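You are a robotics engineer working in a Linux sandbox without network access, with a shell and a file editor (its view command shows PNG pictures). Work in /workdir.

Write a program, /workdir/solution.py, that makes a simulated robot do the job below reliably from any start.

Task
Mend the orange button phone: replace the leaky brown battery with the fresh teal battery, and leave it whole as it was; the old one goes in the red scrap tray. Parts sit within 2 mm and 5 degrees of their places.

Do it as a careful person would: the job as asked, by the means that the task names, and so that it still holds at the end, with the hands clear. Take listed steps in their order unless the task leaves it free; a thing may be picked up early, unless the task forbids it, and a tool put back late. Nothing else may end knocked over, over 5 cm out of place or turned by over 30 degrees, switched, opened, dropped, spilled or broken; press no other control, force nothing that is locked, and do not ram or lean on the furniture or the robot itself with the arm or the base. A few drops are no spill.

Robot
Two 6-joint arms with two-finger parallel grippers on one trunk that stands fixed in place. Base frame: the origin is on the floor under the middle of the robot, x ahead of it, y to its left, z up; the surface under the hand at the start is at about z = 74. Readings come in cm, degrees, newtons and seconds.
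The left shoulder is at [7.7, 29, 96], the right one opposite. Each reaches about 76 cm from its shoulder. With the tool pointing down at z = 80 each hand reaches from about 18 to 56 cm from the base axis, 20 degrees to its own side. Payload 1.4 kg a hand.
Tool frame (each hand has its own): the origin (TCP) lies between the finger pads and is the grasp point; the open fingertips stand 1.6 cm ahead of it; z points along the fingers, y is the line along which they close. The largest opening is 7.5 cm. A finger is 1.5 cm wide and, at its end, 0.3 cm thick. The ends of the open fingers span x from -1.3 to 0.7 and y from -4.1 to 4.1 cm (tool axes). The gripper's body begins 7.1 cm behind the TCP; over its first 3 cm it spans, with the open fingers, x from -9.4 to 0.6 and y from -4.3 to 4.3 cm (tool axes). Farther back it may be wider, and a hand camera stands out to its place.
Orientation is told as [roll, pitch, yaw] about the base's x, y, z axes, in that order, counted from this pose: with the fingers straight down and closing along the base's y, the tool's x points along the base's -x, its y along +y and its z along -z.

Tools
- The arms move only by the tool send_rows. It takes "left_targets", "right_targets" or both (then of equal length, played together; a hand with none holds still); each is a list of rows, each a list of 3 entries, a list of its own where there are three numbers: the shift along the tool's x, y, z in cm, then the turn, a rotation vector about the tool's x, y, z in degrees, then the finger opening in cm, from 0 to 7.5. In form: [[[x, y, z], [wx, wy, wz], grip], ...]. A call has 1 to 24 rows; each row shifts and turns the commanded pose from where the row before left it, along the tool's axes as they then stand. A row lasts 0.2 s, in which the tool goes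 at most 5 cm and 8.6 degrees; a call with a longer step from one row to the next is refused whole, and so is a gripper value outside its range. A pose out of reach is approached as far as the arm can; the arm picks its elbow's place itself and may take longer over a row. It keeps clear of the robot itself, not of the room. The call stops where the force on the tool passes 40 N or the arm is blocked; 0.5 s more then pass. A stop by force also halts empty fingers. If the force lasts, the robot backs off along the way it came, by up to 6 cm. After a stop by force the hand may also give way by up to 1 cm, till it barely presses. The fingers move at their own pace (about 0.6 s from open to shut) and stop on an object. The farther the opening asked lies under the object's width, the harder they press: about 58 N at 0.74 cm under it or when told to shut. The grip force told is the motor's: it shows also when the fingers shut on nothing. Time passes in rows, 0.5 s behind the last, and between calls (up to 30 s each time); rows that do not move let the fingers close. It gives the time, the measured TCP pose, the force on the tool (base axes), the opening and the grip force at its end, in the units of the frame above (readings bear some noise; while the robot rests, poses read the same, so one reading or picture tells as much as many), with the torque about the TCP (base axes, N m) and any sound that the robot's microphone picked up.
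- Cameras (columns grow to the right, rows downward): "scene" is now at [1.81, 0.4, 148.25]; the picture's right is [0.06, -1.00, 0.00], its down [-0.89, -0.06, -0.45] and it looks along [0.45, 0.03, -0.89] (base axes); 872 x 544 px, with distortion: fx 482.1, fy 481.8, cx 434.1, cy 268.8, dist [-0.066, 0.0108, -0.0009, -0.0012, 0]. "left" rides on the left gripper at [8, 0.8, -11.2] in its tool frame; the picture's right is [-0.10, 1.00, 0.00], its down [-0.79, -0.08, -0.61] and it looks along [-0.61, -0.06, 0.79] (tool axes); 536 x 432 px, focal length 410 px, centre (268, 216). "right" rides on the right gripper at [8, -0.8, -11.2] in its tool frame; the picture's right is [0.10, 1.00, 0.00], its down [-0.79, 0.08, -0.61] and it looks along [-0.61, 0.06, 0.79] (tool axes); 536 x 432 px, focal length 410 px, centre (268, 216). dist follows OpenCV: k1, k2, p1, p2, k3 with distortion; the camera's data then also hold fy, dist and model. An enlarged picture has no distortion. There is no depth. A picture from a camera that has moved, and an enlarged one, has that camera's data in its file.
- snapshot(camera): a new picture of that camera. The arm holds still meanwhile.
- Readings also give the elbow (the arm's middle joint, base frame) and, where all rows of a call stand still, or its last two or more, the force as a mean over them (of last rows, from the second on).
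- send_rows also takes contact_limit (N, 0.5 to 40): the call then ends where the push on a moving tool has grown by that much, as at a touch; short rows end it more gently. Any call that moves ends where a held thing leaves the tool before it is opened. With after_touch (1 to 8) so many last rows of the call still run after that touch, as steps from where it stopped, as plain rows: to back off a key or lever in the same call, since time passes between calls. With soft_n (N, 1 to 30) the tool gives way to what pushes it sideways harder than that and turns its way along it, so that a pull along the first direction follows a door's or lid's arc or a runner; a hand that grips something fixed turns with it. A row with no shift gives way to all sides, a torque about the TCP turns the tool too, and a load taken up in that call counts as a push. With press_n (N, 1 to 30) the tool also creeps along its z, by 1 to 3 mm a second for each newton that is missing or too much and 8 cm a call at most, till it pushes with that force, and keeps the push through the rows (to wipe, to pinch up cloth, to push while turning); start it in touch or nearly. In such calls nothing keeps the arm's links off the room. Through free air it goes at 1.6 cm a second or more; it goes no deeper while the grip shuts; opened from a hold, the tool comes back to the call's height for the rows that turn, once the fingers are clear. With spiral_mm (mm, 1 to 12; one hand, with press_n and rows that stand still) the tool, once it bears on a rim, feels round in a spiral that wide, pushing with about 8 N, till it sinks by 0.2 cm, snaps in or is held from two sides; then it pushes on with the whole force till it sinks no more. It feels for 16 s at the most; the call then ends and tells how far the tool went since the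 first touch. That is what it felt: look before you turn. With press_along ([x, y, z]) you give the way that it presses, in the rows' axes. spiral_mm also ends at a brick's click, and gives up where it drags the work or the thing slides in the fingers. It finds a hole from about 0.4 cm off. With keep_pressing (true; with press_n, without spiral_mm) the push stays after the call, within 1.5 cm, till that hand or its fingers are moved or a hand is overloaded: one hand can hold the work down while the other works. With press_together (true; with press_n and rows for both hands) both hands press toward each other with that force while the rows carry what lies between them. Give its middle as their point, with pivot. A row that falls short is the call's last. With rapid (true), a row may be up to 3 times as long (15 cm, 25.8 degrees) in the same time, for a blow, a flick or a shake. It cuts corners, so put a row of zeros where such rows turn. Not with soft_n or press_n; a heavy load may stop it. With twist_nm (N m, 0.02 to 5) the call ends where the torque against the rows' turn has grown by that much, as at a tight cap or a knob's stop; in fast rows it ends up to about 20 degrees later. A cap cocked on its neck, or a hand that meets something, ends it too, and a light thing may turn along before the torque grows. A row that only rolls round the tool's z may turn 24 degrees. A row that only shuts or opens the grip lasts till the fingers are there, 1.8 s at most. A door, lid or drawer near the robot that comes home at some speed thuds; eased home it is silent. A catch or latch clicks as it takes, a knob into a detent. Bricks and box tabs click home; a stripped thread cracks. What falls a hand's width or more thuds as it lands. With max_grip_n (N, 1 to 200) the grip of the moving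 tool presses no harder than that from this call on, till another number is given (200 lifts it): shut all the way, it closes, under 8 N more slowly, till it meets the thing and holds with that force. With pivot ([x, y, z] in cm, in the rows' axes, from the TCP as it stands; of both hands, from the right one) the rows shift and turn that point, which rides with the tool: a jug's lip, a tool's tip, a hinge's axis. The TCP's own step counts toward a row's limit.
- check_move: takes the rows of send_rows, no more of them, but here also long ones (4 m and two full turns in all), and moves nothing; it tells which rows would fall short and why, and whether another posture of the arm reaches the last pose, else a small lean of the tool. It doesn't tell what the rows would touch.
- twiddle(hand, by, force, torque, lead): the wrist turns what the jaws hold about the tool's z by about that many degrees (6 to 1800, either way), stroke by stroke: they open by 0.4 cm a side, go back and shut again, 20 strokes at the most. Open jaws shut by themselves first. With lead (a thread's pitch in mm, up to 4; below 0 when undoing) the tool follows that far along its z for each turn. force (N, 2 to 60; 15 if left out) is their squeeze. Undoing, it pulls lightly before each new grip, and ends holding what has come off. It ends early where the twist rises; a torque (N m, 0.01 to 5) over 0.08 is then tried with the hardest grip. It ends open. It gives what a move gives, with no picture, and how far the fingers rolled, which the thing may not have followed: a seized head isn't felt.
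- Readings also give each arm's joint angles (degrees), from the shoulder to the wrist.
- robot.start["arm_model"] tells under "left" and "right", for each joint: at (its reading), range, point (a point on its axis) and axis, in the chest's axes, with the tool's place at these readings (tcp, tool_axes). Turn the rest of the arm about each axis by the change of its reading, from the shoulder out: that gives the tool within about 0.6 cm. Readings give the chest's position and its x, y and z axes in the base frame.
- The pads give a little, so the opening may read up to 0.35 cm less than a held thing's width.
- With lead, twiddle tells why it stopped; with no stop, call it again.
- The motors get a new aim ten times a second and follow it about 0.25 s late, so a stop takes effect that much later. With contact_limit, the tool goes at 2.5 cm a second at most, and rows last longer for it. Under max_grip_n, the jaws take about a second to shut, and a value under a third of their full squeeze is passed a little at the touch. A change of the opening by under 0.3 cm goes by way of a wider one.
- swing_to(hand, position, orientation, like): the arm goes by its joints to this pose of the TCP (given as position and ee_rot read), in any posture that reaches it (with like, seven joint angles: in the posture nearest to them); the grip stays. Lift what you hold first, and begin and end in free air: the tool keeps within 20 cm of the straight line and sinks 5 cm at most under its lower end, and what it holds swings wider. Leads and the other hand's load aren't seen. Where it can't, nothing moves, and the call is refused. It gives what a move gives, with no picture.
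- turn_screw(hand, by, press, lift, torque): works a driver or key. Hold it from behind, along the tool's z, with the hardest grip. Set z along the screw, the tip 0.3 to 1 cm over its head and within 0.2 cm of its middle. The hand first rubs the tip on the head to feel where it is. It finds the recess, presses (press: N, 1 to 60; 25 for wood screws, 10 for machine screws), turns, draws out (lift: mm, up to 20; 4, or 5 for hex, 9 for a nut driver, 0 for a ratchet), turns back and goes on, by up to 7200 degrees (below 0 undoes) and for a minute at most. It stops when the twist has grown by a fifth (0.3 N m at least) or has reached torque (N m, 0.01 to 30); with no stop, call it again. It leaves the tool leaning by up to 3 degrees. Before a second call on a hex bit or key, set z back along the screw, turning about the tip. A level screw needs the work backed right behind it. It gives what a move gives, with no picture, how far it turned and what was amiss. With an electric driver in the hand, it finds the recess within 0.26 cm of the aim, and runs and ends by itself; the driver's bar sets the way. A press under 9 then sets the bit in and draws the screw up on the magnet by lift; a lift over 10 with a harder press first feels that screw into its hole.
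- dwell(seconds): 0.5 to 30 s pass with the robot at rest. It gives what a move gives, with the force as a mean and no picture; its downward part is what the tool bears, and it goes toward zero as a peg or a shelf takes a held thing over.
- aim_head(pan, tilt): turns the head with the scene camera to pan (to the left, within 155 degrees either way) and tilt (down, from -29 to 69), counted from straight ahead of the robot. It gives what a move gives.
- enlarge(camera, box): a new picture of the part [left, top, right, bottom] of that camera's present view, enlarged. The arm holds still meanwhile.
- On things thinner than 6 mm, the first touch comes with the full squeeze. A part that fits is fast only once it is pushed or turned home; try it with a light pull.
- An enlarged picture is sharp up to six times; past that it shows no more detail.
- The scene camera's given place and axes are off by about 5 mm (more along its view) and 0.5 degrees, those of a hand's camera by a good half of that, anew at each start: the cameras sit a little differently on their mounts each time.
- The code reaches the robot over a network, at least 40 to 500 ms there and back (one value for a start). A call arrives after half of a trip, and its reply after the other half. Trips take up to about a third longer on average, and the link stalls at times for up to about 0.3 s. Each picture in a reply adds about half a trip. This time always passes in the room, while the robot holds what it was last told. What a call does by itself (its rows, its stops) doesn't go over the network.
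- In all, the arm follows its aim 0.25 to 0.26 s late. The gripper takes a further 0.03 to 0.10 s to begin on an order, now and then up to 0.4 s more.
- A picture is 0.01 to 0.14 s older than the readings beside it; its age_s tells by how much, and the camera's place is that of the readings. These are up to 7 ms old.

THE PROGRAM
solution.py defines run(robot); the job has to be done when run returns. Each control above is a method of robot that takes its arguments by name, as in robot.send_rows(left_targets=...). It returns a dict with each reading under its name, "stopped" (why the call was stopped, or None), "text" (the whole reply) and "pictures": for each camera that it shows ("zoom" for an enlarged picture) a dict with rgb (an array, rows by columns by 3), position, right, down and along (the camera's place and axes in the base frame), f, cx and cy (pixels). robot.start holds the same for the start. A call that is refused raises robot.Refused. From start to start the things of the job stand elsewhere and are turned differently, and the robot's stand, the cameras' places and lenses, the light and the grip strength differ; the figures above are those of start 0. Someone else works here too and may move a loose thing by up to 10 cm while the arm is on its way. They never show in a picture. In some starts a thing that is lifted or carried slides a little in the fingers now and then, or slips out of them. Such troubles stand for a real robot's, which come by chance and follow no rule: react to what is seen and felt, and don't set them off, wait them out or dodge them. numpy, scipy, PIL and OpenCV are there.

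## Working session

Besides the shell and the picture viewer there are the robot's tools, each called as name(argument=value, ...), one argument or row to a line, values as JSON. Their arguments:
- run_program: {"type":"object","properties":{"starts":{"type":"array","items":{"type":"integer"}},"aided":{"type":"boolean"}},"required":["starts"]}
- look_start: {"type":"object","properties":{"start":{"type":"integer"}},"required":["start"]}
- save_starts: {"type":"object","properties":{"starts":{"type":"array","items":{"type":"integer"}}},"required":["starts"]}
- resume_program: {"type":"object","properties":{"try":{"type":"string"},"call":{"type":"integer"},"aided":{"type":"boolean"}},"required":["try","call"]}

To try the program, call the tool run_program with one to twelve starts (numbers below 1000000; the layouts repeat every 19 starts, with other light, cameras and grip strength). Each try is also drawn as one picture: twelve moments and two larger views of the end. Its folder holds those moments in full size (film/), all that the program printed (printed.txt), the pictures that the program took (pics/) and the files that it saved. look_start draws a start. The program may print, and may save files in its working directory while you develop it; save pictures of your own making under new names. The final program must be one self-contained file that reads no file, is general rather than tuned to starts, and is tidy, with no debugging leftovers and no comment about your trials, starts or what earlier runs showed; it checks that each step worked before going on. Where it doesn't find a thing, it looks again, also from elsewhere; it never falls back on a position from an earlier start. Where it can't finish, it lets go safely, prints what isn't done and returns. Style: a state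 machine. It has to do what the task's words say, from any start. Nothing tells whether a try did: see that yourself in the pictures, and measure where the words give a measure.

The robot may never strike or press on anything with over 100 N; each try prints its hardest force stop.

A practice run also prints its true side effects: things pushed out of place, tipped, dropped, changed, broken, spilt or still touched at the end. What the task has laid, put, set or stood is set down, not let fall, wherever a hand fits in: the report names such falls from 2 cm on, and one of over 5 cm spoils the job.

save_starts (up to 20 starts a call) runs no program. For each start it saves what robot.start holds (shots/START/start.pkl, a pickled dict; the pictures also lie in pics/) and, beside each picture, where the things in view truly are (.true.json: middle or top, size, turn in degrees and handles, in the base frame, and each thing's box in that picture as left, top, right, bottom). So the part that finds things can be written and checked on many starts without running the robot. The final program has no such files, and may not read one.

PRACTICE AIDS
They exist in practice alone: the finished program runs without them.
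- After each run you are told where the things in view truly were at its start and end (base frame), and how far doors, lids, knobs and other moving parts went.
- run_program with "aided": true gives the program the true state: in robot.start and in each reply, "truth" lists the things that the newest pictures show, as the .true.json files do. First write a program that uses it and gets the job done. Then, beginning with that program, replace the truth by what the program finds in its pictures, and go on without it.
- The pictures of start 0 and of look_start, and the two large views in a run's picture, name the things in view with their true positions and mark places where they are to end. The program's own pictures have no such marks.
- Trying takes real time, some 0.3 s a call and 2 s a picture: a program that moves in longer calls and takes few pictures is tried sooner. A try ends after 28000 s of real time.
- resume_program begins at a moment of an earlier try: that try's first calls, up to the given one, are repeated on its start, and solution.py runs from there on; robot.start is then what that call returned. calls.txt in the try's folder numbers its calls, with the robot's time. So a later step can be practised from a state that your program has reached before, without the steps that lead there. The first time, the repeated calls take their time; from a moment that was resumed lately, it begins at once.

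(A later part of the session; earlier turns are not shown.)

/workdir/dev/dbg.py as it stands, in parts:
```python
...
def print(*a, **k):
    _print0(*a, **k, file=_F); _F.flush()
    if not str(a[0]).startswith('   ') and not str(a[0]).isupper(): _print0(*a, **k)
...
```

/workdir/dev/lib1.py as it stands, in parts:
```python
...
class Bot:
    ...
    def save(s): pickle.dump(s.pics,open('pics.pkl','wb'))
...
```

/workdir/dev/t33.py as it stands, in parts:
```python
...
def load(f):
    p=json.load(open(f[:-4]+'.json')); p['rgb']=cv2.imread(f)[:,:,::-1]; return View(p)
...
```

```bash
cd /workdir; cat src/a_vision.py
```

```text
"""Mend the orange phone: cover off, old battery into the scrap tray, fresh battery in, cover on.

Units are cm, degrees and N; poses are 4 x 4 matrices. A thing's frame lies in the middle of its top face, with x
toward the phone's head and z up. The head camera finds things roughly. Each hand then measures them with its own
camera and moves relative to what it sees, so the errors of the arm's readings cancel.
"""
import re
from collections import Counter, namedtuple
from contextlib import suppress
from enum import Enum
from functools import partial
from itertools import chain, islice, product

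import cv2
import numpy as np
from numpy.linalg import inv, norm
from scipy.ndimage import gaussian_filter1d
from scipy.spatial.transform import Rotation
from scipy.stats import theilslopes

TABLE = 74.0
# The stretch of table that is searched, and how near to the robot a hand can still get at a thing.
BENCH_MIDDLE, BENCH_HALF, NEAREST = 44, (26, 46), 22.5
LEAFLET_LEAN = 30


class Trouble(Exception):
    """A step did not work out."""


# ---------------------------------------------------------------- poses

def frame(axes=np.eye(3), origin=(0, 0, 0)):
    pose = np.eye(4)
    pose[:3, :3], pose[:3, 3] = axes, origin
    return pose


def shift(x=0.0, y=0.0, z=0.0):
    return frame(origin=(x, y, z))


def turn(x=0.0, y=0.0, z=0.0):
    return frame(Rotation.from_rotvec([x, y, z], degrees=True).as_matrix())


def to_six(pose):
    """The pose as a shift and a rotation vector."""
    return np.r_[pose[:3, 3], Rotation.from_matrix(pose[:3, :3]).as_rotvec(degrees=True)]


def from_six(six):
    return shift(*six[:3]) @ turn(*six[3:])


def place(pose, points):
    return np.asarray(points) @ pose[:3, :3].T + pose[:3, 3]


def heading(pose):
    return np.degrees(np.arctan2(pose[1, 0], pose[0, 0]))


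def offset(pose, goal):
    """How far a pose is shifted and turned from its goal, in the axes that both are given in."""
    return np.r_[pose[:3, 3] - goal[:3, 3], to_six(pose @ inv(goal))[3:]]


def displaced(pose, by):
    """The pose with this offset added."""
    return frame(turn(*by[3:])[:3, :3] @ pose[:3, :3], pose[:3, 3] + by[:3])


def apart(one, other):
    """The level distance between two poses."""
    return norm(one[:2, 3] - other[:2, 3])


FAR_AWAY = shift(200)


# ---------------------------------------------------------------- pictures

class View:
    """A picture with its camera's pose and a mask of what the robot itself hides."""

    def __init__(self, picture, pose=None):
        axes = np.array([picture["right"], picture["down"], picture["along"]]).T
        self.pose = frame(Rotation.from_matrix(axes).as_matrix(), picture["position"]) if pose is None else pose
        self.rgb = picture["rgb"].astype(np.float32)
        self.focal = picture["f"]
        self.centre = np.array([picture["cx"], picture["cy"]]) - 0.5
        self.radial = picture["dist"][:2] if "dist" in picture else (0, 0)
        self.hidden = np.zeros(self.rgb.shape[:2], np.uint8)

    def project(self, points):
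        local = place(inv(self.pose), points)
        ray = local[..., :2] / np.maximum(local[..., 2:], 0.5)
        r2 = np.minimum((ray ** 2).sum(-1, keepdims=True), 2)
        return self.centre + self.focal * ray * (1 + self.radial[0] * r2 + self.radial[1] * r2 ** 2)

    def sample(self, pixels):
        return cv2.remap(self.rgb, pixels.astype(np.float32), None, cv2.INTER_LINEAR, borderMode=cv2.BORDER_REPLICATE)

    def shows(self, pixels):
        height, width = self.hidden.shape
        column, row = np.moveaxis(np.round(pixels).astype(int), -1, 0)
        inside = (column >= 4) & (row >= 4) & (column < width - 4) & (row < height - 4)
        return inside & (self.hidden[row.clip(0, height - 1), column.clip(0, width - 1)] == 0)

    def hide(self, points):
        """Mask the convex hull of these points."""
        hull = cv2.convexHull(np.round(self.project(points)).astype(np.int32))
        cv2.fillConvexPoly(self.hidden, hull, 1)
        cv2.polylines(self.hidden, [hull], True, 1, 5)

    def hide_balls(self, balls):
        """Mask balls given as rows of x, y, z and radius."""
        depths = place(inv(self.pose), balls[:, :3])[:, 2]
        for pixel, depth, radius in zip(self.project(balls[:, :3]), depths, balls[:, 3]):
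            if depth > radius:
                cv2.circle(self.hidden, np.round(pixel).astype(int).tolist(), int(self.focal * radius / depth), 1, -1)

    def from_above(self, plane, half_x, half_y, cell):
        """A grid on this plane: its points, the colour masks there and where it is in sight."""
        x, y = np.meshgrid(np.arange(-half_x, half_x, cell), np.arange(-half_y, half_y, cell), indexing="ij")
        points = place(plane, np.stack([x, y, 0 * x], -1))
        pixels = self.project(points)
        return points, colours(self.sample(pixels), self.rgb[::8, ::8]), self.shows(pixels)

    def share(self, colour, plane, half_x, half_y):
        """The share of this colour in the visible part of a rectangle."""
        _, masks, seen = self.from_above(plane, half_x, half_y, 0.1)
        return masks[colour][seen].sum() / max(seen.sum(), 30)


def tints(rgb):
    """Red over green, green over blue, and brightness."""
    level = np.log(rgb + 12)
    return level[..., 0] - level[..., 1], level[..., 1] - level[..., 2], rgb.max(-1)


def table_like(warm, yellow, bright):
    return (abs(warm - 0.11) < 0.2) & (abs(yellow - 0.2) < 0.2) & (bright > 60)


def colours(rgb, whole):
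    """Colour masks. Brown and white are much like the table, so they are judged against it in the whole picture."""
    warm, yellow, bright = tints(rgb)
    around = np.stack(tints(whole), -1).reshape(-1, 3)
    table = np.vstack([around[table_like(*around.T) & (around[:, 1] > 0.09) & (around[:, 2] > 90)], [[0.1, 0.2, 170]] * 20])
    warmer, yellower, brighter = np.moveaxis(np.stack([warm, yellow, bright], -1) - np.median(table, 0), -1, 0)
    return {
        "orange": (warm > 0.3 + 0.25 * yellow) & (yellow > 0.3),
        "red": (warm > 0.5) & (yellow < 0.28),
        "teal": (warm < -0.22) & (yellow > -0.1),
        "dark": (abs(warm) < 0.3) & (abs(yellow) < 0.2) & (bright < 90),
        "table": table_like(warm, yellow, bright),
        "brown": (abs(warmer - 0.17) < 0.13) & (abs(yellower - 0.17) < 0.22) & (brighter < -12),
        "white": (abs(warmer + 0.05) < 0.15) & (abs(yellower + 0.22) < 0.14) & (brighter > -60),
    }


# ---------------------------------------------------------------- edge models

# What sets the left side of an edge off from its right side. LINE is a thin dark line.
WARM, ORANGE, GREEN, DARK, BRIGHT, LINE = range(6)


def contrast(rgb, kind):
    red, green, blue = np.moveaxis(np.log(rgb + 12), -1, 0)
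    if kind == WARM:
        return red - blue
    if kind == ORANGE:
        return 1.4 * (green - blue) + 0.7 * (red - green)
    if kind == GREEN:
        return 2 * (green - blue) + 0.7 * (green - red)
    return (2 if kind == BRIGHT else -2) * np.log(rgb.sum(-1) + 36)


def line(start, end, kind, step=0.15, trim=0.1):
    """Edge samples, one a row: point, direction, kind."""
    start, length = np.array(start, float), norm(np.subtract(end, start))
    along = (end - start) / length
    spots = np.linspace(trim, length - trim, max(2, int(length / step)))[:, None]
    return np.c_[start + spots * along, np.tile([*along, kind], (len(spots), 1))]


def arc(x, y, z, radius, first, last, kind, step=0.12):
    count = int(np.radians(last - first) * radius / step)
    angle = np.radians(first + (last - first) * (np.arange(count) + 0.5) / count)
    cos, sin, one = np.cos(angle), np.sin(angle), np.ones(count)
    return np.c_[x + radius * cos, y + radius * sin, z * one, -sin, cos, 0 * one, kind * one]


def label(x0, x1, y0, y1, z, kind):
    corners = [(x0, y0, z), (x1, y0, z), (x1, y1, z), (x0, y1, z)]
    return np.vstack([line(corners[i - 1], corners[i], kind, 0.1, 0.06) for i in range(4)])


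def outline(x0, x1, half, r0, r1, kind, z=0.0):
    """A rectangle whose corners at x0 and x1 are rounded by r0 and r1."""
    edges = [line((x0 + r0, -half, z), (x1 - r1, -half, z), kind), line((x1, r1 - half, z), (x1, half - r1, z), kind),
             line((x1 - r1, half, z), (x0 + r0, half, z), kind), line((x0, half - r0, z), (x0, r0 - half, z), kind)]
    corners = ((x1 - r1, r1 - half, r1, -90), (x1 - r1, half - r1, r1, 0),
               (x0 + r0, half - r0, r0, 90), (x0 + r0, r0 - half, r0, 180))
    return np.vstack(edges + [arc(x, y, z, r, first, first + 90, kind, 0.08) for x, y, r, first in corners if r])


def facing(edges, eye):
    """How squarely the wall under each edge faces the eye."""
    sight = eye - edges[:, :3]
    return (edges[:, 4] * sight[:, 0] - edges[:, 3] * sight[:, 1]) / norm(sight, axis=1)


def silhouette(edges, eye, depth):
    """The outline of a slab with this top: walls that face the eye show their lower edge."""
    edges = edges.copy()
    edges[facing(edges, eye) > 0, 2] -= depth
    return edges


LENS = arc(4.32, 0, 0, 0.65, 0, 360, DARK)
SEAM = line((2.0, -2.3, 0), (2.0, 2.3, 0), LINE)


def closed_phone_edges(eye):
    return np.vstack([silhouette(outline(-5.6, 5.6, 2.4, 0.7, 0.7, ORANGE), eye, 0.77), SEAM, LENS])


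def open_phone_edges(eye):
    head = outline(2.03, 5.6, 2.4, 0, 0.7, ORANGE)
    head = head[(head[:, 4] > -0.999) | (facing(head, eye) < 0)]
    upper, lower = (outline(-5.58, 5.6, 2.3, 0.7, 0.7, DARK, z) for z in (-0.72, -1.42))
    body = np.vstack([upper[facing(upper, eye) < -0.03], lower[facing(lower, eye) > 0.2]])
    return np.vstack([silhouette(head, eye, 0.77), LENS, label(1.4, 1.8, -1.5, -0.3, -0.17, WARM), body[body[:, 0] < 1]])


def cover_edges(eye):
    return silhouette(outline(-3.8, 3.8, 2.4, 0.7, 0, ORANGE), eye, 0.77)


def battery_edges(wrapper, barcode, eye):
    """Walls that face the eye are left out: their lower edge is lost in shadow or in the bay."""
    edges = outline(-2.65, 2.27, 1.7, 0, 0, wrapper)
    edges = edges[np.where(edges[:, 4] > 0.999, edges[:, 1] > -0.2, facing(edges, eye) < 0.03)]
    return np.vstack([edges, label(2.28, 2.65, -1.51, -0.3, 0, WARM), label(-2.185, -1.444, -1.377, 0.33, 0, barcode)])


def finger_edges(opening):
    corners = np.array([[0.5, 0, 1.5], [0.5, 0.281, 1.61], [0.53, 0.748, -1.18], [0.57, 2.337, -5.1],
                        [-0.77, -0.024, 1.4], [-3.865, 0.128, -2.1]]) + [0, opening / 2, 0]
    stretches = ((1, 0, 0.05, 0.08), (2, 1, 0.13, 0.25), (3, 2, 0.2, 0.3), (4, 5, 0.3, 0.3))
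    mirrored = corners * [1, -1, 1]
    return np.vstack([line(corners[a], corners[b], DARK, step, trim) for a, b, step, trim in stretches]
                     + [line(mirrored[b], mirrored[a], DARK, step, trim) for a, b, step, trim in stretches])


# top: usual height over the table; patches: stretches of the top face as (colour, from x, to x);
# models: what its edges look like from a given eye, one for each kind of ground.
Thing = namedtuple("Thing", "name size top patches models")
CLOSED = Thing("closed phone", (11.2, 4.8, 1.5), 2.1, (("orange", -5.6, 5.6),), (closed_phone_edges,))
OPEN = Thing("open phone", (11.2, 4.8, 1.5), 2.1, (("orange", 2.0, 5.6), ("dark", -5.6, -4.2)), (open_phone_edges,))
COVER = Thing("cover", (7.6, 4.8, 0.77), 1.0, (("orange", -3.8, 3.8),), (cover_edges,))
OLD = Thing("old battery", (5.3, 3.4, 0.55), 1.3, (("brown", -2.6, 2.6),),
            (partial(battery_edges, GREEN, BRIGHT), partial(battery_edges, DARK, BRIGHT)))
FRESH = Thing("fresh battery", (5.3, 3.4, 0.55), 1.3, (("teal", -2.6, 2.6),), (partial(battery_edges, GREEN, WARM),))
TRAY = Thing("scrap tray", (15.0, 12.0, 3.0), 1.5, (("red", -7.5, 7.5),), ())

# Where the parts belong, in the phone's frame.
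BAY = shift(-1.44, 0, -0.23)
BACK = shift(-1.8, 0, 0)


def corners_of(thing, pose):
    length, width, height = thing.size
    return place(pose, list(product((-length / 2, length / 2), (-width / 2, width / 2), (0, -height))))


# ---------------------------------------------------------------- finding things

Sighting = namedtuple("Sighting", "pose quality")
NEAR, MID, WIDE = (6, 3, 2), (14, 10, 6, 3, 2), (30, 20, 12, 6, 3, 2)
UNSURE, TRACKED = (2, 2, 1, 4, 4, 6), (0.5, 0.5, 0.2, 0.8, 0.8, 2)
HELD, SLIPPED = (0.2, 0.1, 0.15, 0.7, 1.5, 0.7), (1, 0.1, 0.5, 1.5, 10, 1.5)
POOR, FAIR, GOOD, SURE = 0.6, 0.7, 0.8, 0.93


def trace(view, edges, pose, reach):
    """Seek each edge sample across its edge, within reach pixels.

    Gives the pixels found, the normals, which samples are in sight and which of them have met an edge.
    """
    pixels = view.project(place(pose, edges[:, :3]))
    along = view.project(place(pose, edges[:, :3] + 0.01 * edges[:, 3:6])) - pixels
    along /= norm(along, axis=1, keepdims=True) + 1e-12
    normals = np.c_[-along[:, 1], along[:, 0]]
    offsets = np.arange(-reach - 3, reach + 3.01, 0.5)
    grid = pixels[:, None] + offsets[None, :, None] * normals[:, None]
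    profile = sum(view.sample(grid + side * along[:, None]) for side in (-1.5, 0, 1.5)) / 3
    value = np.zeros(profile.shape[:2])
    for kind in np.unique(edges[:, 6]):
        value[edges[:, 6] == kind] = contrast(profile[edges[:, 6] == kind], kind)
    is_line = edges[:, 6] == LINE
    ridge, step = value[:, 6:-6] - np.maximum(value[:, 1:-11], value[:, 11:-1]), value[:, 3:-9] - value[:, 9:-3]
    response = gaussian_filter1d(np.where(is_line[:, None], ridge, step), 1, axis=1) * view.shows(grid[:, 6:-6])
    best = np.argmax(response * (1 - 0.4 * (offsets[6:-6] / reach) ** 2), 1)
    index = np.arange(len(edges))

    window = profile[index[:, None], best[:, None] + np.arange(13)]
    ramp = np.einsum("nkc,nc->nk", window, window[:, :2].mean(1) - window[:, -2:].mean(1))
    slope = np.clip(ramp[:, :-1] - ramp[:, 1:], 0, None) ** 2 + 1e-9
    light = window.sum(2)
    dip = np.clip(np.minimum(light[:, :2].mean(1), light[:, -2:].mean(1))[:, None] - light, 0, None) ** 2 + 1e-9
    fine = np.where(is_line, dip @ (np.arange(13) - 6) / dip.sum(1), slope @ (np.arange(12) - 5.5) / slope.sum(1))
    seen = view.shows(pixels)
    found = pixels + (offsets[6 + best] + 0.5 * fine)[:, None] * normals
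    return found, normals, seen, seen & (response[index, best] > 0.15)


def fit(view, model, guess, reaches, doubt):
    """Fit an edge model to the view. doubt is how far the guess may be off along and about its own axes."""
    pose = guess
    for reach in reaches:
        stiffness = (reach / np.array(doubt, float)) ** 2
        edges = model(place(inv(pose), view.pose[:3, 3]))
        found, normals, seen, met = trace(view, edges, pose, reach)

        def misses(trial):
            return ((view.project(place(trial, edges[:, :3])) - found) * normals).sum(1)

        for round_ in range(4):
            miss = misses(pose)
            slopes = np.stack([(misses(pose @ nudge) - miss) / 1e-3 for nudge in NUDGES], 1)
            weights = met / (1 + (miss / max(0.5, 0.5 * reach * 0.6 ** round_)) ** 2)
            normal = slopes.T @ (weights[:, None] * slopes) + np.diag(stiffness)
            pull = slopes.T @ (weights * miss) + stiffness * to_six(inv(guess) @ pose)
            pose = pose @ from_six(-np.linalg.solve(normal, pull))
    return Sighting(pose, (met & (abs(misses(pose)) < 1)).sum() / max(seen.sum(), 60))


NUDGES = [from_six(1e-3 * axis) for axis in np.eye(6)]


def best_of(sightings):
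    """The best sighting; a convincing one ends the search."""
    best = Sighting(None, 0.0)
    for sighting in sightings:
        best = max(best, sighting, key=lambda each: each.quality)
        if best.quality > SURE:
            break
    return best


def follow(view, thing, last, doubt):
    """Fit the thing near its last pose, seeking farther only if needed."""
    return best_of(fit(view, model, last, reaches, doubt) for reaches in (MID, NEAR, WIDE) for model in thing.models)


def improve(view, thing, sighting):
    """A partial fit may cling to a wrong edge: try again with either end swung aside, or the whole shifted."""
    if not 0.3 < sighting.quality < SURE:
        return sighting
    end = 0.35 * thing.size[0]
    swings = [shift(x) @ turn(z=angle) @ shift(-x) for x in (end, -end) for angle in (5, -5)]
    shifts = [shift(0.6), shift(-0.6), shift(y=0.6), shift(y=-0.6)]
    refits = (fit(view, model, sighting.pose @ change, MID, UNSURE) for change in swings + shifts for model in thing.models)
    return best_of(chain([sighting], refits))


def spot(view, thing, centre, half_x, half_y, least=0.45, cell=0.25):
    """Match the thing's colour patches in a top view. Yields level poses, the likeliest first."""
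    points, masks, seen = view.from_above(shift(*centre), half_x, half_y, cell)
    votes = {colour: np.where(seen, 2.0 * masks[colour] - 1, 0).astype(np.float32) for colour, _, _ in thing.patches}
    radius = int((norm(thing.size[:2]) / 2 + 1.5) / cell)
    x, y = np.mgrid[-radius:radius + 1, -radius:radius + 1] * cell
    angles = np.arange(-90, 90 if len(thing.patches) == 1 else 270, 5)
    scores = np.zeros((len(angles), *seen.shape), np.float32)
    for score, angle in zip(scores, np.radians(angles)):
        along, across = x * np.cos(angle) + y * np.sin(angle), y * np.cos(angle) - x * np.sin(angle)
        for colour, x0, x1 in thing.patches:
            outside = np.maximum(np.maximum(x0 - along, along - x1), abs(across) - thing.size[1] / 2)
            inner, ring = outside < 0, (outside > 0.1) & (outside < 1.1)
            kernel = (inner / inner.sum() - ring / ring.sum()) / (2 * len(thing.patches))
            score += cv2.filter2D(votes[colour], -1, kernel.astype(np.float32), borderType=cv2.BORDER_CONSTANT)
    while scores.max() >= least:
        k, i, j = np.unravel_index(scores.argmax(), scores.shape)
        yield Sighting(shift(*points[i, j]) @ turn(z=angles[k]), float(scores[k, i, j]))
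        scores[:, norm(points - points[i, j], axis=2) < thing.size[1]] = 0


def find_leaflet(view, cell=0.5):
    """A frame on the white leaflet, which leans back from its foot; its x points away behind the sheet."""
    points, masks, seen = view.from_above(shift(BENCH_MIDDLE + 10, 0, TABLE), *BENCH_HALF, cell)
    _, labels, stats, _ = cv2.connectedComponentsWithStats(cv2.medianBlur(np.uint8(masks["white"] & seen), 3))
    areas = np.r_[0, stats[1:, cv2.CC_STAT_AREA]] * cell ** 2
    if areas.max() < 100:
        return FAR_AWAY
    sheet = labels == areas.argmax()
    foot = points[sheet.argmax(0), np.arange(sheet.shape[1])][sheet.any(0)]
    slope, x = theilslopes(foot[:, 0], foot[:, 1], method="joint")[:2]
    return shift(x, 0, TABLE) @ turn(z=-np.degrees(np.arctan(slope))) @ turn(y=LEAFLET_LEAN)


def free_places(view, near, cell=0.5):
    """Points of bare table for a part, clear of the leaflet. Near and roomy ones come first."""
    points, masks, seen = view.from_above(shift(BENCH_MIDDLE, 0, TABLE), *BENCH_HALF, cell)
    bare, white = (cv2.medianBlur(np.uint8(masks[colour] & seen), size) for colour, size in (("table", 3), ("white", 7)))
    room = cv2.distanceTransform(np.pad(bare, 1), cv2.DIST_L2, 5)[1:-1, 1:-1] * cell
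    free = (room > 5.2) & (cv2.distanceTransform(1 - white, cv2.DIST_L2, 5) * cell > 13)
    points, room = points[::2, ::2][free[::2, ::2]], room[::2, ::2][free[::2, ::2]]
    return points[np.argsort(norm(points[:, :2] - near[:2, 3], axis=1) + 5 * np.maximum(7 - room, 0))]


def recognise(view, thing, rough):
    """Fit the thing's edges around a rough pose, either way round."""
    tries = list(product((0, -0.4, 0.4, -0.8, 0.8), (MID, WIDE), thing.models))
    ways = [best_of(fit(view, model, rough @ turn(z=way) @ shift(x), reaches, UNSURE) for x, reaches, model in tries)
            for way in (0, 180)]
    return improve(view, thing, max(ways, key=lambda each: each.quality))


def search(view, thing, centre, radius):
    """The best sighting of the thing around this point."""
    suggested = islice(spot(view, thing, centre, radius, radius), 4)
    return best_of(recognise(view, thing, rough.pose) if thing.models else rough for rough in suggested)


def has_colour(view, thing, pose):
    colour, first, last = thing.patches[0]
    return view.share(colour, pose @ shift((first + last) / 2), (last - first) / 2, thing.size[1] / 2) > 0.2


def holds_old_battery(view, tray, cell=0.2):
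    """Whether there is a brown patch inside the tray's red outline."""
    _, masks, seen = view.from_above(tray, 11, 11, cell)
    outlines, _ = cv2.findContours(cv2.medianBlur(np.uint8(masks["red"] & seen), 3), cv2.RETR_EXTERNAL, cv2.CHAIN_APPROX_SIMPLE)
    if not outlines:
        return False
    inside = cv2.fillConvexPoly(np.zeros(seen.shape, np.uint8), cv2.convexHull(max(outlines, key=cv2.contourArea)), 1)
    return (cv2.erode(inside, np.ones((7, 7))) & masks["brown"] & seen).sum() * cell ** 2 > 3
```

run_program(
  starts=[60,43,53,54,64,51],
  aided=true,
)

```text
start 60: the program ran to its end; ended at 251 s after 214 calls; force stops 0; side effects: none; picture: runs/033_start60/film.png
truly, at the start (base frame, cm): orange button phone middle [38.1, -11.9, 75.3], turned -75.0 degrees; fresh teal battery middle [39.3, -17.6, 75.6], turned -72.0 degrees; orange battery cover middle [36.4, -12.4, 75.7], turned -75.0 degrees; scrap top [37.7, 18.1, 74.4], turned -111.0 degrees; blue repair pad middle [34.5, -12.6, 74.6], turned -72.0 degrees; red scrap tray middle [37.7, 18.1, 75.5], turned -111.0 degrees; battery leaflet middle [63.7, -12.1, 87.3], turned -87.0 degrees
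truly, at the end (base frame, cm): orange button phone middle [37.3, -10.8, 75.3], turned -74.0 degrees; orange battery cover middle [35.5, -11.3, 75.7], turned -74.0 degrees; leaky brown battery middle [39.1, 18.6, 74.7], turned -90.0 degrees; scrap top [37.8, 18.1, 74.4], turned -112.0 degrees; red scrap tray middle [37.8, 18.1, 75.5], turned -112.0 degrees; blue repair pad middle [34.5, -12.6, 74.6], turned -72.0 degrees
The phone has its fresh battery and is closed; the old battery is in the scrap tray.
pictures 91

start 43: the program ran to its end; ended at 159 s after 196 calls; force stops 0; side effects: none; picture: runs/033_start43/film.png
truly, at the start (base frame, cm): orange button phone middle [42.8, -4.7, 75.3], turned -71.0 degrees; fresh teal battery middle [47.5, -12.9, 75.6], turned -59.0 degrees; orange battery cover middle [41.1, -5.3, 75.7], turned -71.0 degrees; scrap top [48.6, 25.4, 74.4], turned -63.0 degrees; red scrap tray middle [48.6, 25.4, 75.5], turned -63.0 degrees; blue repair pad middle [41.7, -9.1, 74.6], turned -59.0 degrees
truly, at the end (base frame, cm): orange button phone middle [42.8, -4.7, 75.3], turned -71.0 degrees; fresh teal battery middle [47.5, -12.9, 75.6], turned -59.0 degrees; orange battery cover middle [41.1, -5.3, 75.7], turned -71.0 degrees; scrap top [48.6, 25.4, 74.4], turned -63.0 degrees; red scrap tray middle [48.6, 25.4, 75.5], turned -63.0 degrees; blue repair pad middle [41.7, -9.1, 74.6], turned -59.0 degrees
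  trouble: the left camera does not show its fingers clearly
  trouble: the left camera does not show its fingers clearly
  trouble: the left camera does not show its fingers clearly
  trouble: the left camera does not show its fingers clearly
  trouble: the left camera does not show its fingers clearly
  trouble: the left camera does not show its fingers clearly
  trouble: the left camera does not show its fingers clearly
Not done: the old battery is not in its place, the fresh battery is not in its place, the cover is not in its place
pictures 63

start 53: the program ran to its end; ended at 256 s after 203 calls; force stops 0; side effects: none; picture: runs/033_start53/film.png
truly, at the start (base frame, cm): orange button phone middle [40.7, -4.9, 75.3], turned -104.0 degrees; fresh teal battery middle [39.6, -15.9, 75.6], turned -103.0 degrees; orange battery cover middle [39.0, -4.5, 75.7], turned -104.0 degrees; scrap top [28.8, 18.3, 74.4], turned -67.0 degrees; blue repair pad middle [38.1, -9.1, 74.6], turned -103.0 degrees; red scrap tray middle [28.8, 18.3, 75.5], turned -67.0 degrees; battery leaflet middle [65.6, -21.7, 87.3], turned -88.0 degrees
truly, at the end (base frame, cm): orange button phone middle [40.8, -4.1, 75.3], turned -110.0 degrees; orange battery cover middle [39.1, -3.5, 75.7], turned -110.0 degrees; leaky brown battery middle [30.5, 17.9, 74.7], turned -46.0 degrees; scrap top [28.8, 18.3, 74.4], turned -67.0 degrees; red scrap tray middle [28.8, 18.3, 75.5], turned -67.0 degrees; blue repair pad middle [38.1, -9.1, 74.6], turned -103.0 degrees; battery leaflet middle [65.6, -21.7, 87.3], turned -88.0 degrees
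The phone has its fresh battery and is closed; the old battery is in the scrap tray.
pictures 86

start 54: the program ran to its end; ended at 321 s after 204 calls; force stops 0; side effects: none; picture: runs/033_start54/film.png
truly, at the start (base frame, cm): orange button phone middle [38.1, -6.4, 75.3], turned -121.0 degrees; fresh teal battery middle [42.1, -16.7, 75.6], turned -107.0 degrees; orange battery cover middle [36.6, -5.5, 75.7], turned -121.0 degrees; blue repair pad middle [41.0, -9.9, 74.6], turned -107.0 degrees; red scrap tray middle [45.4, 14.2, 75.5], turned -58.0 degrees; battery leaflet middle [73.2, -12.9, 87.3], turned -97.0 degrees
truly, at the end (base frame, cm): orange button phone middle [37.3, -4.8, 75.3], turned -134.0 degrees; orange battery cover middle [36.0, -3.6, 75.7], turned -134.0 degrees; leaky brown battery middle [45.7, 14.2, 74.7], turned -91.0 degrees; scrap top [45.4, 14.2, 74.4], turned -58.0 degrees; blue repair pad middle [41.0, -9.9, 74.6], turned -107.0 degrees; red scrap tray middle [45.4, 14.2, 75.5], turned -58.0 degrees
The phone has its fresh battery and is closed; the old battery is in the scrap tray.
pictures 83

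start 64: the program ran to its end; ended at 262 s after 216 calls; force stops 0; side effects: none; picture: runs/033_start64/film.png
truly, at the start (base frame, cm): orange button phone middle [50.0, -6.2, 75.3], turned -100.0 degrees; fresh teal battery middle [45.8, -14.0, 75.6], turned -113.0 degrees; orange battery cover middle [48.2, -5.9, 75.7], turned -100.0 degrees; scrap top [58.2, 16.9, 74.4], turned -97.0 degrees; blue repair pad middle [45.5, -7.1, 74.6], turned -113.0 degrees; red scrap tray middle [58.2, 16.9, 75.5], turned -97.0 degrees; battery leaflet middle [74.2, -17.9, 87.3], turned -85.0 degrees
truly, at the end (base frame, cm): orange button phone middle [49.6, -7.3, 75.3], turned -96.0 degrees; orange battery cover middle [47.9, -7.1, 75.7], turned -96.0 degrees; leaky brown battery middle [59.8, 16.9, 74.7], turned -93.0 degrees; scrap top [58.2, 16.9, 74.4], turned -97.0 degrees; blue repair pad middle [45.5, -7.1, 74.6], turned -113.0 degrees; red scrap tray middle [58.2, 16.9, 75.5], turned -97.0 degrees
The phone has its fresh battery and is closed; the old battery is in the scrap tray.
pictures 83

start 51: the program ran to its end; ended at 256 s after 216 calls; force stops 0; side effects: none; picture: runs/033_start51/film.png
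truly, at the start (base frame, cm): orange button phone middle [43.5, 9.7, 75.3], turned -76.0 degrees; fresh teal battery middle [45.6, -1.4, 75.6], turned -87.0 degrees; orange battery cover middle [41.7, 9.2, 75.7], turned -76.0 degrees; scrap top [23.7, 26.4, 74.4], turned -87.0 degrees; red scrap tray middle [23.7, 26.4, 75.5], turned -87.0 degrees; blue repair pad middle [42.3, 4.6, 74.6], turned -87.0 degrees; battery leaflet middle [67.4, -11.3, 87.3], turned -90.0 degrees
truly, at the end (base frame, cm): orange button phone middle [43.6, 9.4, 75.3], turned -74.0 degrees; orange battery cover middle [41.9, 8.9, 75.7], turned -75.0 degrees; leaky brown battery middle [25.1, 25.9, 74.7], turned -88.0 degrees; scrap top [23.7, 26.4, 74.4], turned -87.0 degrees; red scrap tray middle [23.7, 26.4, 75.5], turned -87.0 degrees; blue repair pad middle [42.3, 4.6, 74.6], turned -87.0 degrees
The phone has its fresh battery and is closed; the old battery is in the scrap tray.
pictures 86
```

```bash
cd /workdir; python3 dev/sum.py 033; ls runs/033_start43/pics | head -30; head -40 runs/033_start43/log.txt | cut -c1-220; ls runs | grep start43
```

```text
033_start43 L5: P[!the left camera does not show its fingers clearly] REC P[!the left camera does not show its fingers clearly] REC P[!the left camera does not show its fingers clearly] REC P[!the left camera does not show its fingers clearly] REC P[!the left camera does not show its fingers clearly] REC P[!the left camera does not show its fingers clearly] REC P[!the left camera does not show its fingers clearly] GIVEUP | F5 ph0.0
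033_start51 L13: LIFT3(pop) aside take3 SCRAP take2 FRESH5 take2 COVER5 FAST4(snap) I | F13 ph0.3
033_start53 L15: LIFT3(pop) aside take4 SCRAP take2 FRESH9 take3 COVER3 FAST1(snap) I | F13 ph0.8
033_start54 L16: LIFT5(pop) aside take4 SCRAP take4 FRESH5 take3 COVER4(snap) FAST I | F15 ph1.8
033_start60 L3: LIFT3(pop) aside take3 SCRAP take2 FRESH5 take5 COVER4 FAST4(snap) I | F12 ph1.4
033_start64 L7: LIFT6(pop) aside take2 SCRAP take2 FRESH6 take2 COVER5 FAST4(snap) I | F11 ph1.2
000_left.json
000_left.png
000_right.json
000_right.png
000_scene.json
000_scene.png
003_right.json
003_right.png
007_left.json
007_left.png
010_left.json
010_left.png
014_left.json
014_left.png
017_left.json
017_left.png
020_left.json
020_left.png
024_left.json
024_left.png
027_left.json
027_left.png
031_left.json
031_left.png
035_right.json
035_right.png
039_left.json
039_left.png
042_left.json
042_left.png
        TRUE orange button phone [42.8, -4.7, 75.3] 19.0 0 [74.6, 76.1]
        TRUE fresh teal battery [47.5, -12.9, 75.6] 31.0 0 [75.3, 75.8]
        TRUE orange battery cover [41.1, -5.3, 75.7] 19.0 0 [75.3, 76.1]
        TRUE red scrap tray [48.6, 25.4, 75.5] 27.0 0 [74.0, 77.0]
        TRUE blue repair pad [41.7, -9.1, 74.6] 31.0 0 [74.0, 75.3]
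PREPARE
      R t2 move<go<calibrate n7 by [ -2.29 -23.74   3.71   0.16  -0.44  20.18] -> [23.9, -33.95, 97.2] [-0.1, -0.3, -19.9] F [1.2, 1.5, -0.2] w 7.48  
      R t3 jaws<calibrate<prepare n2 by [0. 0. 0. 0. 0. 0.] -> [23.89, -33.96, 97.2] [-0.1, -0.2, -20.0] F [0.1, 0.0, -0.3] w 7.48  
      L t5 move<go<calibrate n6 by [  3.22  20.41  -0.76  -0.12  -0.43 -19.98] -> [24.41, 34.23, 96.93] [0.1, -0.9, 20.2] F [0.8, 0.1, 1.0] w 7.51  
      L t6 jaws<calibrate<prepare n2 by [0. 0. 0. 0. 0. 0.] -> [24.39, 34.26, 96.93] [0.1, -0.9, 20.2] F [1.4, 0.3, -0.3] w 7.51  
      L t7 move<go<calibrate n1 by [ 0.56 -0.27 -0.1   0.36  1.13  0.16] -> [23.74, 33.94, 97.09] [-0.2, 0.6, 19.9] F [0.3, 0.9, -0.7] w 5.0  
      L t8 jaws<calibrate<prepare n2 by [0. 0. 0. 0. 0. 0.] -> [23.75, 33.95, 97.09] [-0.2, 0.6, 19.9] F [0.8, -1.1, 0.4] w 5.0  
      L t10 move<go<calibrate n4 by [-10.63   1.75   0.11  -0.49  -0.49  -0.06] -> [33.0, 38.86, 97.08] [0.0, 0.4, 20.0] F [-3.1, -1.5, -1.4] w 7.5  
      L t10 jaws<calibrate<prepare n2 by [0. 0. 0. 0. 0. 0.] -> [33.05, 38.87, 97.07] [0.0, 0.3, 20.0] F [-1.3, -1.0, 0.9] w 7.5  
      L t11 move<go<calibrate n1 by [ 0.12  0.14 -0.11  0.01 -0.64  0.  ] -> [33.01, 38.97, 97.01] [-0.1, 0.0, 20.0] F [1.3, 0.7, 0.2] w 5.0  
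      L t12 jaws<calibrate<prepare n2 by [0. 0. 0. 0. 0. 0.] -> [33.01, 38.97, 97.01] [-0.1, 0.0, 20.0] F [0.6, 0.0, 0.9] w 5.0  
      L t14 move<go<calibrate n5 by [  5.82 -16.07   0.03  -0.1    0.    -0.04] -> [32.8, 21.8, 97.04] [-0.6, -0.1, 19.8] F [-1.2, 0.8, -0.9] w 7.51  
      L t15 jaws<calibrate<prepare n2 by [0. 0. 0. 0. 0. 0.] -> [32.8, 21.77, 97.04] [-0.6, -0.1, 19.7] F [-1.8, 0.4, -0.6] w 7.51  
      L t16 move<go<calibrate n1 by [-0.36  0.22  0.2  -0.89  0.56 -0.52] -> [33.0, 22.09, 96.82] [0.7, 0.4, 20.2] F [-1.4, 0.4, -0.6] w 5.0  
      L t17 jaws<calibrate<prepare n2 by [0. 0. 0. 0. 0. 0.] -> [33.01, 22.08, 96.83] [0.6, 0.3, 20.2] F [-1.7, 0.0, 0.1] w 5.0  
      L t18 move<go<calibrate n4 by [-9.24  5.   -0.2   0.84 -0.15  0.46] -> [39.98, 29.84, 97.18] [0.3, 0.0, 20.2] F [0.2, -0.2, 0.5] w 7.46  
      L t20 jaws<calibrate<prepare n2 by [0. 0. 0. 0. 0. 0.] -> [40.0, 29.82, 97.17] [0.2, 0.0, 19.9] F [0.2, -0.7, 0.1] w 7.46  
      L t21 move<go<calibrate n1 by [-0.04  0.18 -0.05  0.37 -0.51 -0.1 ] -> [40.06, 30.02, 97.01] [-0.1, -0.2, 20.0] F [2.3, 0.0, 0.4] w 5.01  
      L t22 jaws<calibrate<prepare n2 by [0. 0. 0. 0. 0. 0.] -> [40.06, 30.03, 97.01] [-0.1, -0.2, 20.0] F [0.6, -1.0, 1.1] w 5.01  
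  trouble: the left camera does not show its fingers clearly
RECOVER
      L t24 move<go<park n5 by [13.73  9.22 -0.03 -0.1   0.2  -0.  ] -> [24.3, 34.21, 96.96] [0.1, -0.7, 20.0] F [2.1, 0.1, 0.9] w 5.01  
PREPARE
      R t24 move<go<calibrate n1 by [-0.15  0.08  0.33 -0.32  0.81 -0.  ] -> [24.07, -34.03, 96.77] [0.1, 0.6, -20.0] F [-1.7, 0.9, -0.5] w 7.48  
      R t25 jaws<calibrate<prepare n2 by [0. 0. 0. 0. 0. 0.] -> [24.08, -34.04, 96.76] [0.3, 0.6, -20.0] F [0.0, 0.6, -0.1] w 7.48  
      L t27 move<go<calibrate n1 by [ 0.43 -0.18 -0.06  0.08  0.9  -0.04] -> [23.86, 34.06, 96.99] [0.2, 0.2, 19.9] F [-0.6, 0.1, 0.1] w 7.52  
      L t28 jaws<calibrate<prepare n2 by [0. 0. 0. 0. 0. 0.] -> [23.86, 34.06, 96.99] [0.2, 0.3, 19.9] F [0.1, 0.4, 0.8] w 7.52  
      L t29 move<go<calibrate n1 by [-0.3  -0.12 -0.08  0.25 -0.74 -0.1 ] -> [23.87, 33.96, 97.0] [-0.2, 0.3, 20.1] F [0.8, 0.4, -0.4] w 4.98  
      L t30 jaws<calibrate<prepare n2 by [0. 0. 0. 0. 0. 0.] -> [23.88, 33.96, 97.0] [-0.2, 0.3, 20.1] F [0.8, 0.1, -0.6] w 4.98  
      L t32 move<go<calibrate n3 by [-10.32   1.78   0.1   -0.54   0.25   0.14] -> [32.91, 38.96, 96.67] [-0.1, 0.4, 20.1] F [-3.5, -1.4, -1.5] w 7.52  
      L t32 jaws<calibrate<prepare n2 by [0. 0. 0. 0. 0. 0.] -> [33.05, 38.99, 96.75] [-0.1, 0.1, 20.2] F [-0.7, -1.5, -1.3] w 7.52  
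      L t34 move<go<calibrate n1 by [ 0.14 -0.08 -0.53 -0.09 -0.48  0.42] -> [33.02, 38.99, 97.22] [0.2, 0.1, 19.9] F [-1.1, 0.6, -0.6] w 4.99  
      L t34 jaws<calibrate<prepare n2 by [0. 0. 0. 0. 0. 0.] -> [33.02, 39.04, 97.28] [0.1, 0.0, 19.7] F [1.0, -0.2, 0.3] w 4.99  
      L t36 move<go<calibrate n5 by [  5.85 -16.11   0.4    0.38   0.05  -0.56] -> [32.36, 21.76, 97.1] [-0.3, 0.0, 19.8] F [-1.7, 0.8, -1.8] w 7.5  
      L t37 jaws<calibrate<prepare n2 by [0. 0. 0. 0. 0. 0.] -> [32.4, 21.71, 97.14] [-0.4, -0.1, 19.9] F [-0.2, 0.4, -0.4] w 7.5  
028_start43
032_start43
033_start43
```

```bash
cd /workdir; cat > dev/t40.py <<'E'
import sys, json, glob, numpy as np, cv2
sys.path.insert(0,'/workdir')
exec(open('src/a_vision.py').read()); exec(open('src/b_robot.py').read())
from PIL import Image
d=sys.argv[1]; side=sys.argv[2]
fs=sorted(glob.glob(f'{d}/pics/*_{side}.png'))[:9]
print(json.load(open(fs[1][:-4]+'.json')))
ims=[np.array(Image.open(f).convert('RGB')) for f in fs]
while len(ims)<9: ims.append(ims[0]*0)
Image.fromarray(np.vstack([np.hstack(ims[i:i+3]) for i in (0,3,6)])).save('v/m.jpg',quality=88)
E
python3 dev/t40.py runs/033_start43 left
```

```text
{'position': [16.3, 32.03, 107.87], 'right': [-0.2525, 0.9676, 0.0049], 'down': [0.7568, 0.1943, 0.624], 'along': [0.6028, 0.1612, -0.7814], 'f': 409.8, 'cx': 268.0, 'cy': 216.0, 'age_s': 0.079}
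```

View /workdir/v/m.jpg

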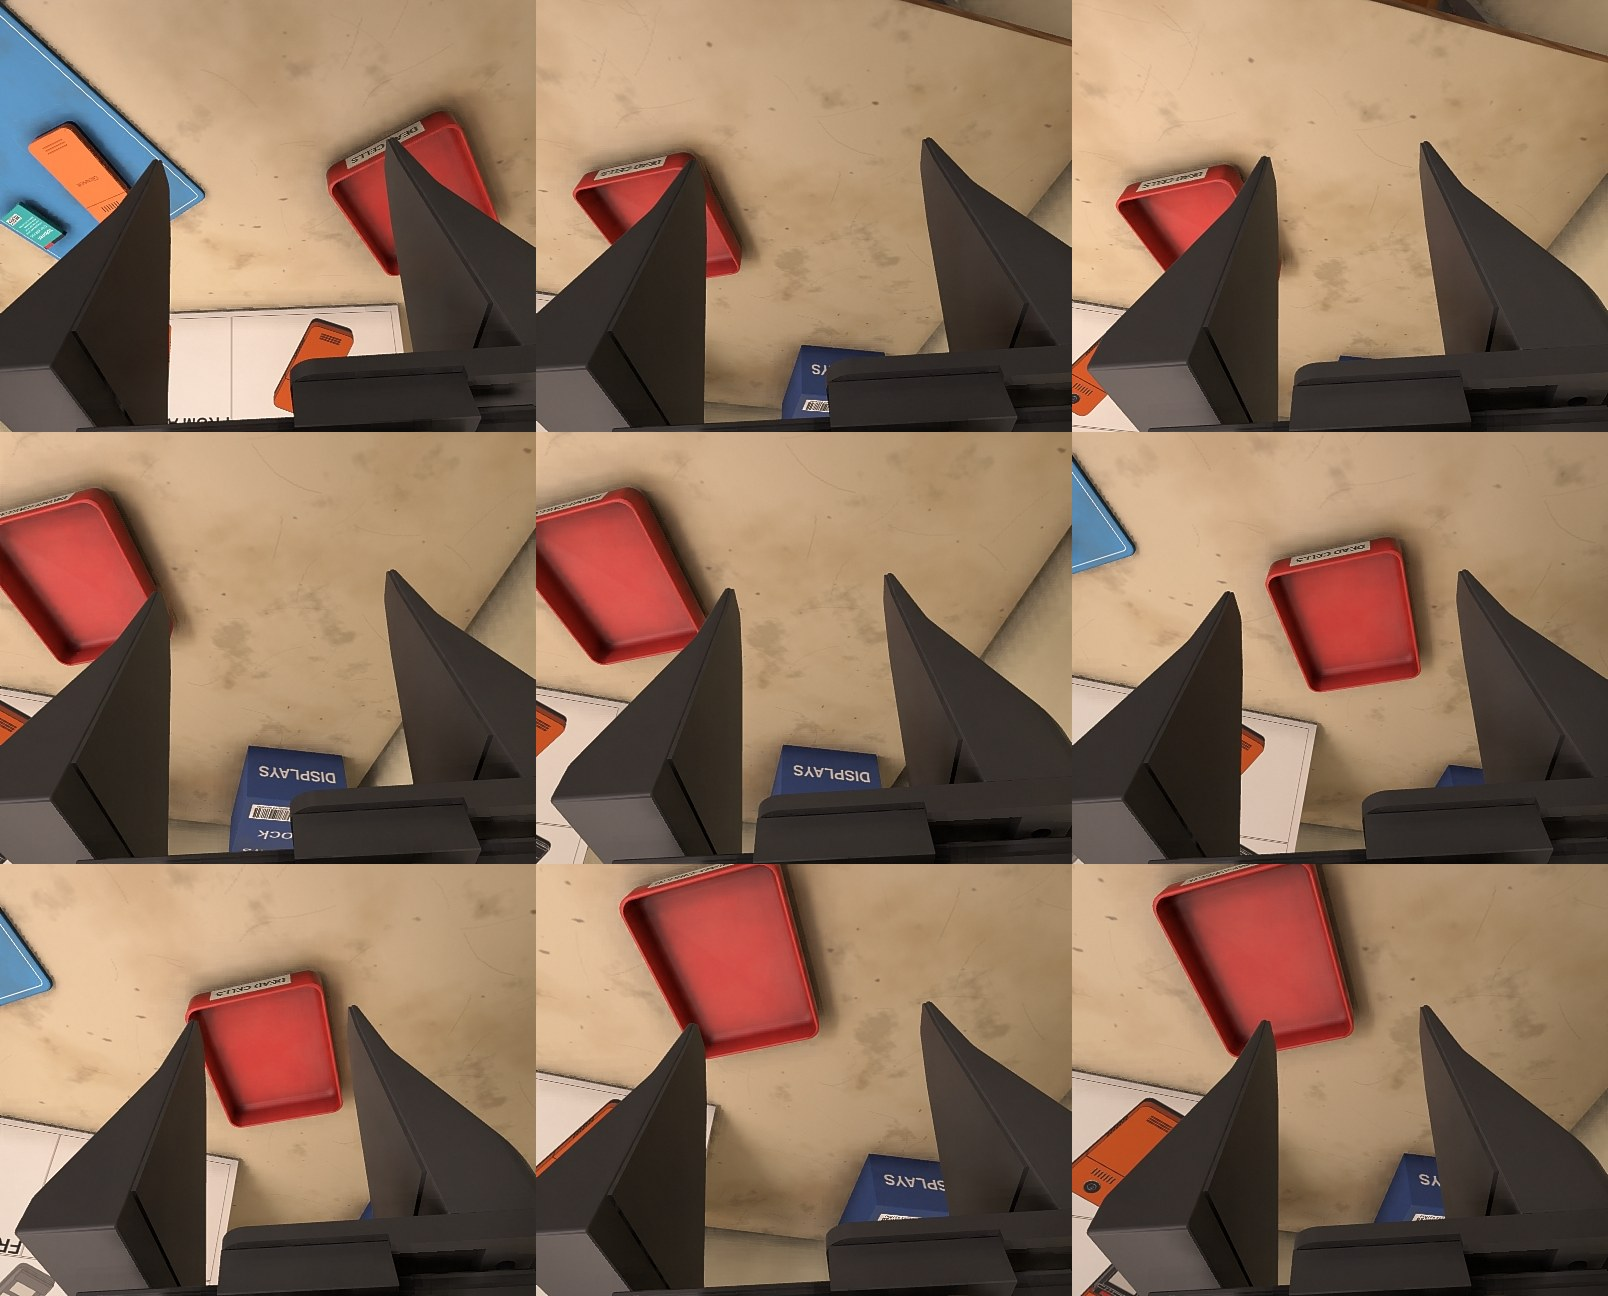

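```bash
cd /workdir; diff <(sed -n '/def finger_edges/,/^$/p' v/src_bak2/a_vision.py) <(sed -n '/def finger_edges/,/^$/p' src/a_vision.py); sed -n '/def calibrate/,/def look/p' v/src_bak2/b_robot.py;  ls runs/032_start43 runs/028_start43; head -20 runs/032_start43/log.txt | cut -c1-200; cat runs/033_start43/calls.txt | head -20; ls shots | head -80
```

```text
    def calibrate(self):
        """Find where the camera sits on the gripper from its own open fingers."""
        for opening in (7.5, 5.0, 6.0):
            self.jaws(opening)
            view = View(self.link.picture(self.name))
            view.pose = inv(self.pose) @ view.pose
            fingers = fit(view, lambda eye: finger_edges(self.opening), np.eye(4), WIDE, [0.3] * 6)
            if fingers.quality > GOOD:
                self.mount = inv(fingers.pose) @ view.pose
                return
        raise Trouble(f"the {self.name} camera does not show its fingers clearly")

    def look(self):
runs/028_start43:
calls.txt
film
film.png
log.pkl
log.txt
pics
printed.txt
solution.py

runs/032_start43:
calls.txt
film
film.png
log.pkl
log.txt
pics
printed.txt
solution.py
        TRUE orange button phone [42.8, -4.7, 75.3] 19.0 0 [74.6, 76.1]
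        TRUE fresh teal battery [47.5, -12.9, 75.6] 31.0 0 [75.3, 75.8]
        TRUE orange battery cover [41.1, -5.3, 75.7] 19.0 0 [75.3, 76.1]
        TRUE red scrap tray [48.6, 25.4, 75.5] 27.0 0 [74.0, 77.0]
        TRUE blue repair pad [41.7, -9.1, 74.6] 31.0 0 [74.0, 75.3]
PREPARE
      R t2 move<go<calibrate n7 by [ -2.29 -23.74   3.71   0.16  -0.44  20.18] -> [23.95, -34.0, 97.15] [0.0, -0.4, -20.0] F [1.8, 1.2, 0.0] w 7.48  
      R t3 jaws<calibrate<prepare n2 by [0. 0. 0. 0. 0. 0.] -> [23.94, -34.03, 97.15] [0.0, -0.3, -20.0] F [0.3, -0.1, -0.3] w 7.48  
      L t5 move<go<calibrate n6 by [  3.22  20.41  -0.76  -0.12  -0.43 -19.98] -> [24.3, 34.19, 96.96] [0.1, -0.6, 19.9] F [1.6, 0.2, 1.3] w 7.51  
      L t6 jaws<calibrate<prepare n2 by [0. 0. 0. 0. 0. 0.] -> [24.29, 34.21, 96.95] [0.2, -0.6, 19.9] F [1.3, 0.2, -0.3] w 7.51  
      L t7 move<go<calibrate n1 by [ 0.44 -0.26 -0.07  0.46  0.83 -0.14] -> [23.88, 33.92, 97.07] [-0.4, 0.3, 20.0] F [0.6, 0.7, -0.6] w 5.0  
      L t8 jaws<calibrate<prepare n2 by [0. 0. 0. 0. 0. 0.] -> [23.88, 33.92, 97.07] [-0.4, 0.3, 20.0] F [0.8, -1.4, 0.3] w 5.0  
      L t10 move<go<calibrate n4 by [-10.52   1.81   0.12  -0.69  -0.19   0.04] -> [32.9, 38.94, 97.06] [0.0, 0.1, 20.0] F [-3.1, -1.5, -1.5] w 7.5  
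      L t11 jaws<calibrate<prepare n2 by [0. 0. 0. 0. 0. 0.] -> [32.95, 38.95, 97.06] [0.0, 0.0, 20.0] F [-1.3, -1.3, -0.1] w 7.5  
      L t12 move<go<calibrate n1 by [-0.06  0.03  0.06  0.    0.    0.  ] -> [33.03, 38.97, 97.0] [0.0, 0.3, 20.0] F [-0.2, -0.8, -0.5] w 5.0  
      L t13 jaws<calibrate<prepare n2 by [0. 0. 0. 0. 0. 0.] -> [33.03, 38.97, 97.0] [0.0, 0.3, 20.0] F [-0.7, -0.6, 0.1] w 5.0  
      L t15 move<go<calibrate n5 by [  5.96 -16.14  -0.14   0.29  -0.63  -0.04] -> [32.88, 21.76, 97.07] [-0.3, -0.1, 19.7] F [-0.9, 0.4, 0.0] w 7.53  
      L t16 jaws<calibrate<prepare n2 by [0. 0. 0. 0. 0. 0.] -> [32.88, 21.71, 97.08] [-0.3, -0.1, 19.8] F [-1.8, 0.5, -0.6] w 7.53  
      L t16 move<go<calibrate n1 by [-0.35  0.39  0.25 -0.83  0.41 -0.16] -> [33.14, 22.1, 96.85] [0.6, 0.3, 20.1] F [-1.9, 0.6, -0.9] w 5.01  
      L t18 jaws<calibrate<prepare n2 by [0. 0. 0. 0. 0. 0.] -> [33.16, 22.09, 96.85] [0.5, 0.3, 20.1] F [-1.8, -0.1, 0.1] w 5.01  
1 2.1 s send_rows
2 3.1 s send_rows
3 3.2 s snapshot
4 5.1 s send_rows
5 6.0 s send_rows
6 6.1 s snapshot
7 7.0 s send_rows
8 8.0 s send_rows
9 8.0 s snapshot
10 9.5 s send_rows
11 10.5 s send_rows
12 10.5 s snapshot
13 11.4 s send_rows
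14 12.4 s send_rows
15 12.5 s snapshot
16 14.1 s send_rows
17 15.1 s send_rows
18 15.2 s snapshot
19 16.0 s send_rows
20 17.0 s send_rows
0
1
10
11
12
13
14
15
16
17
18
2
3
4
5
6
7
8
9
```

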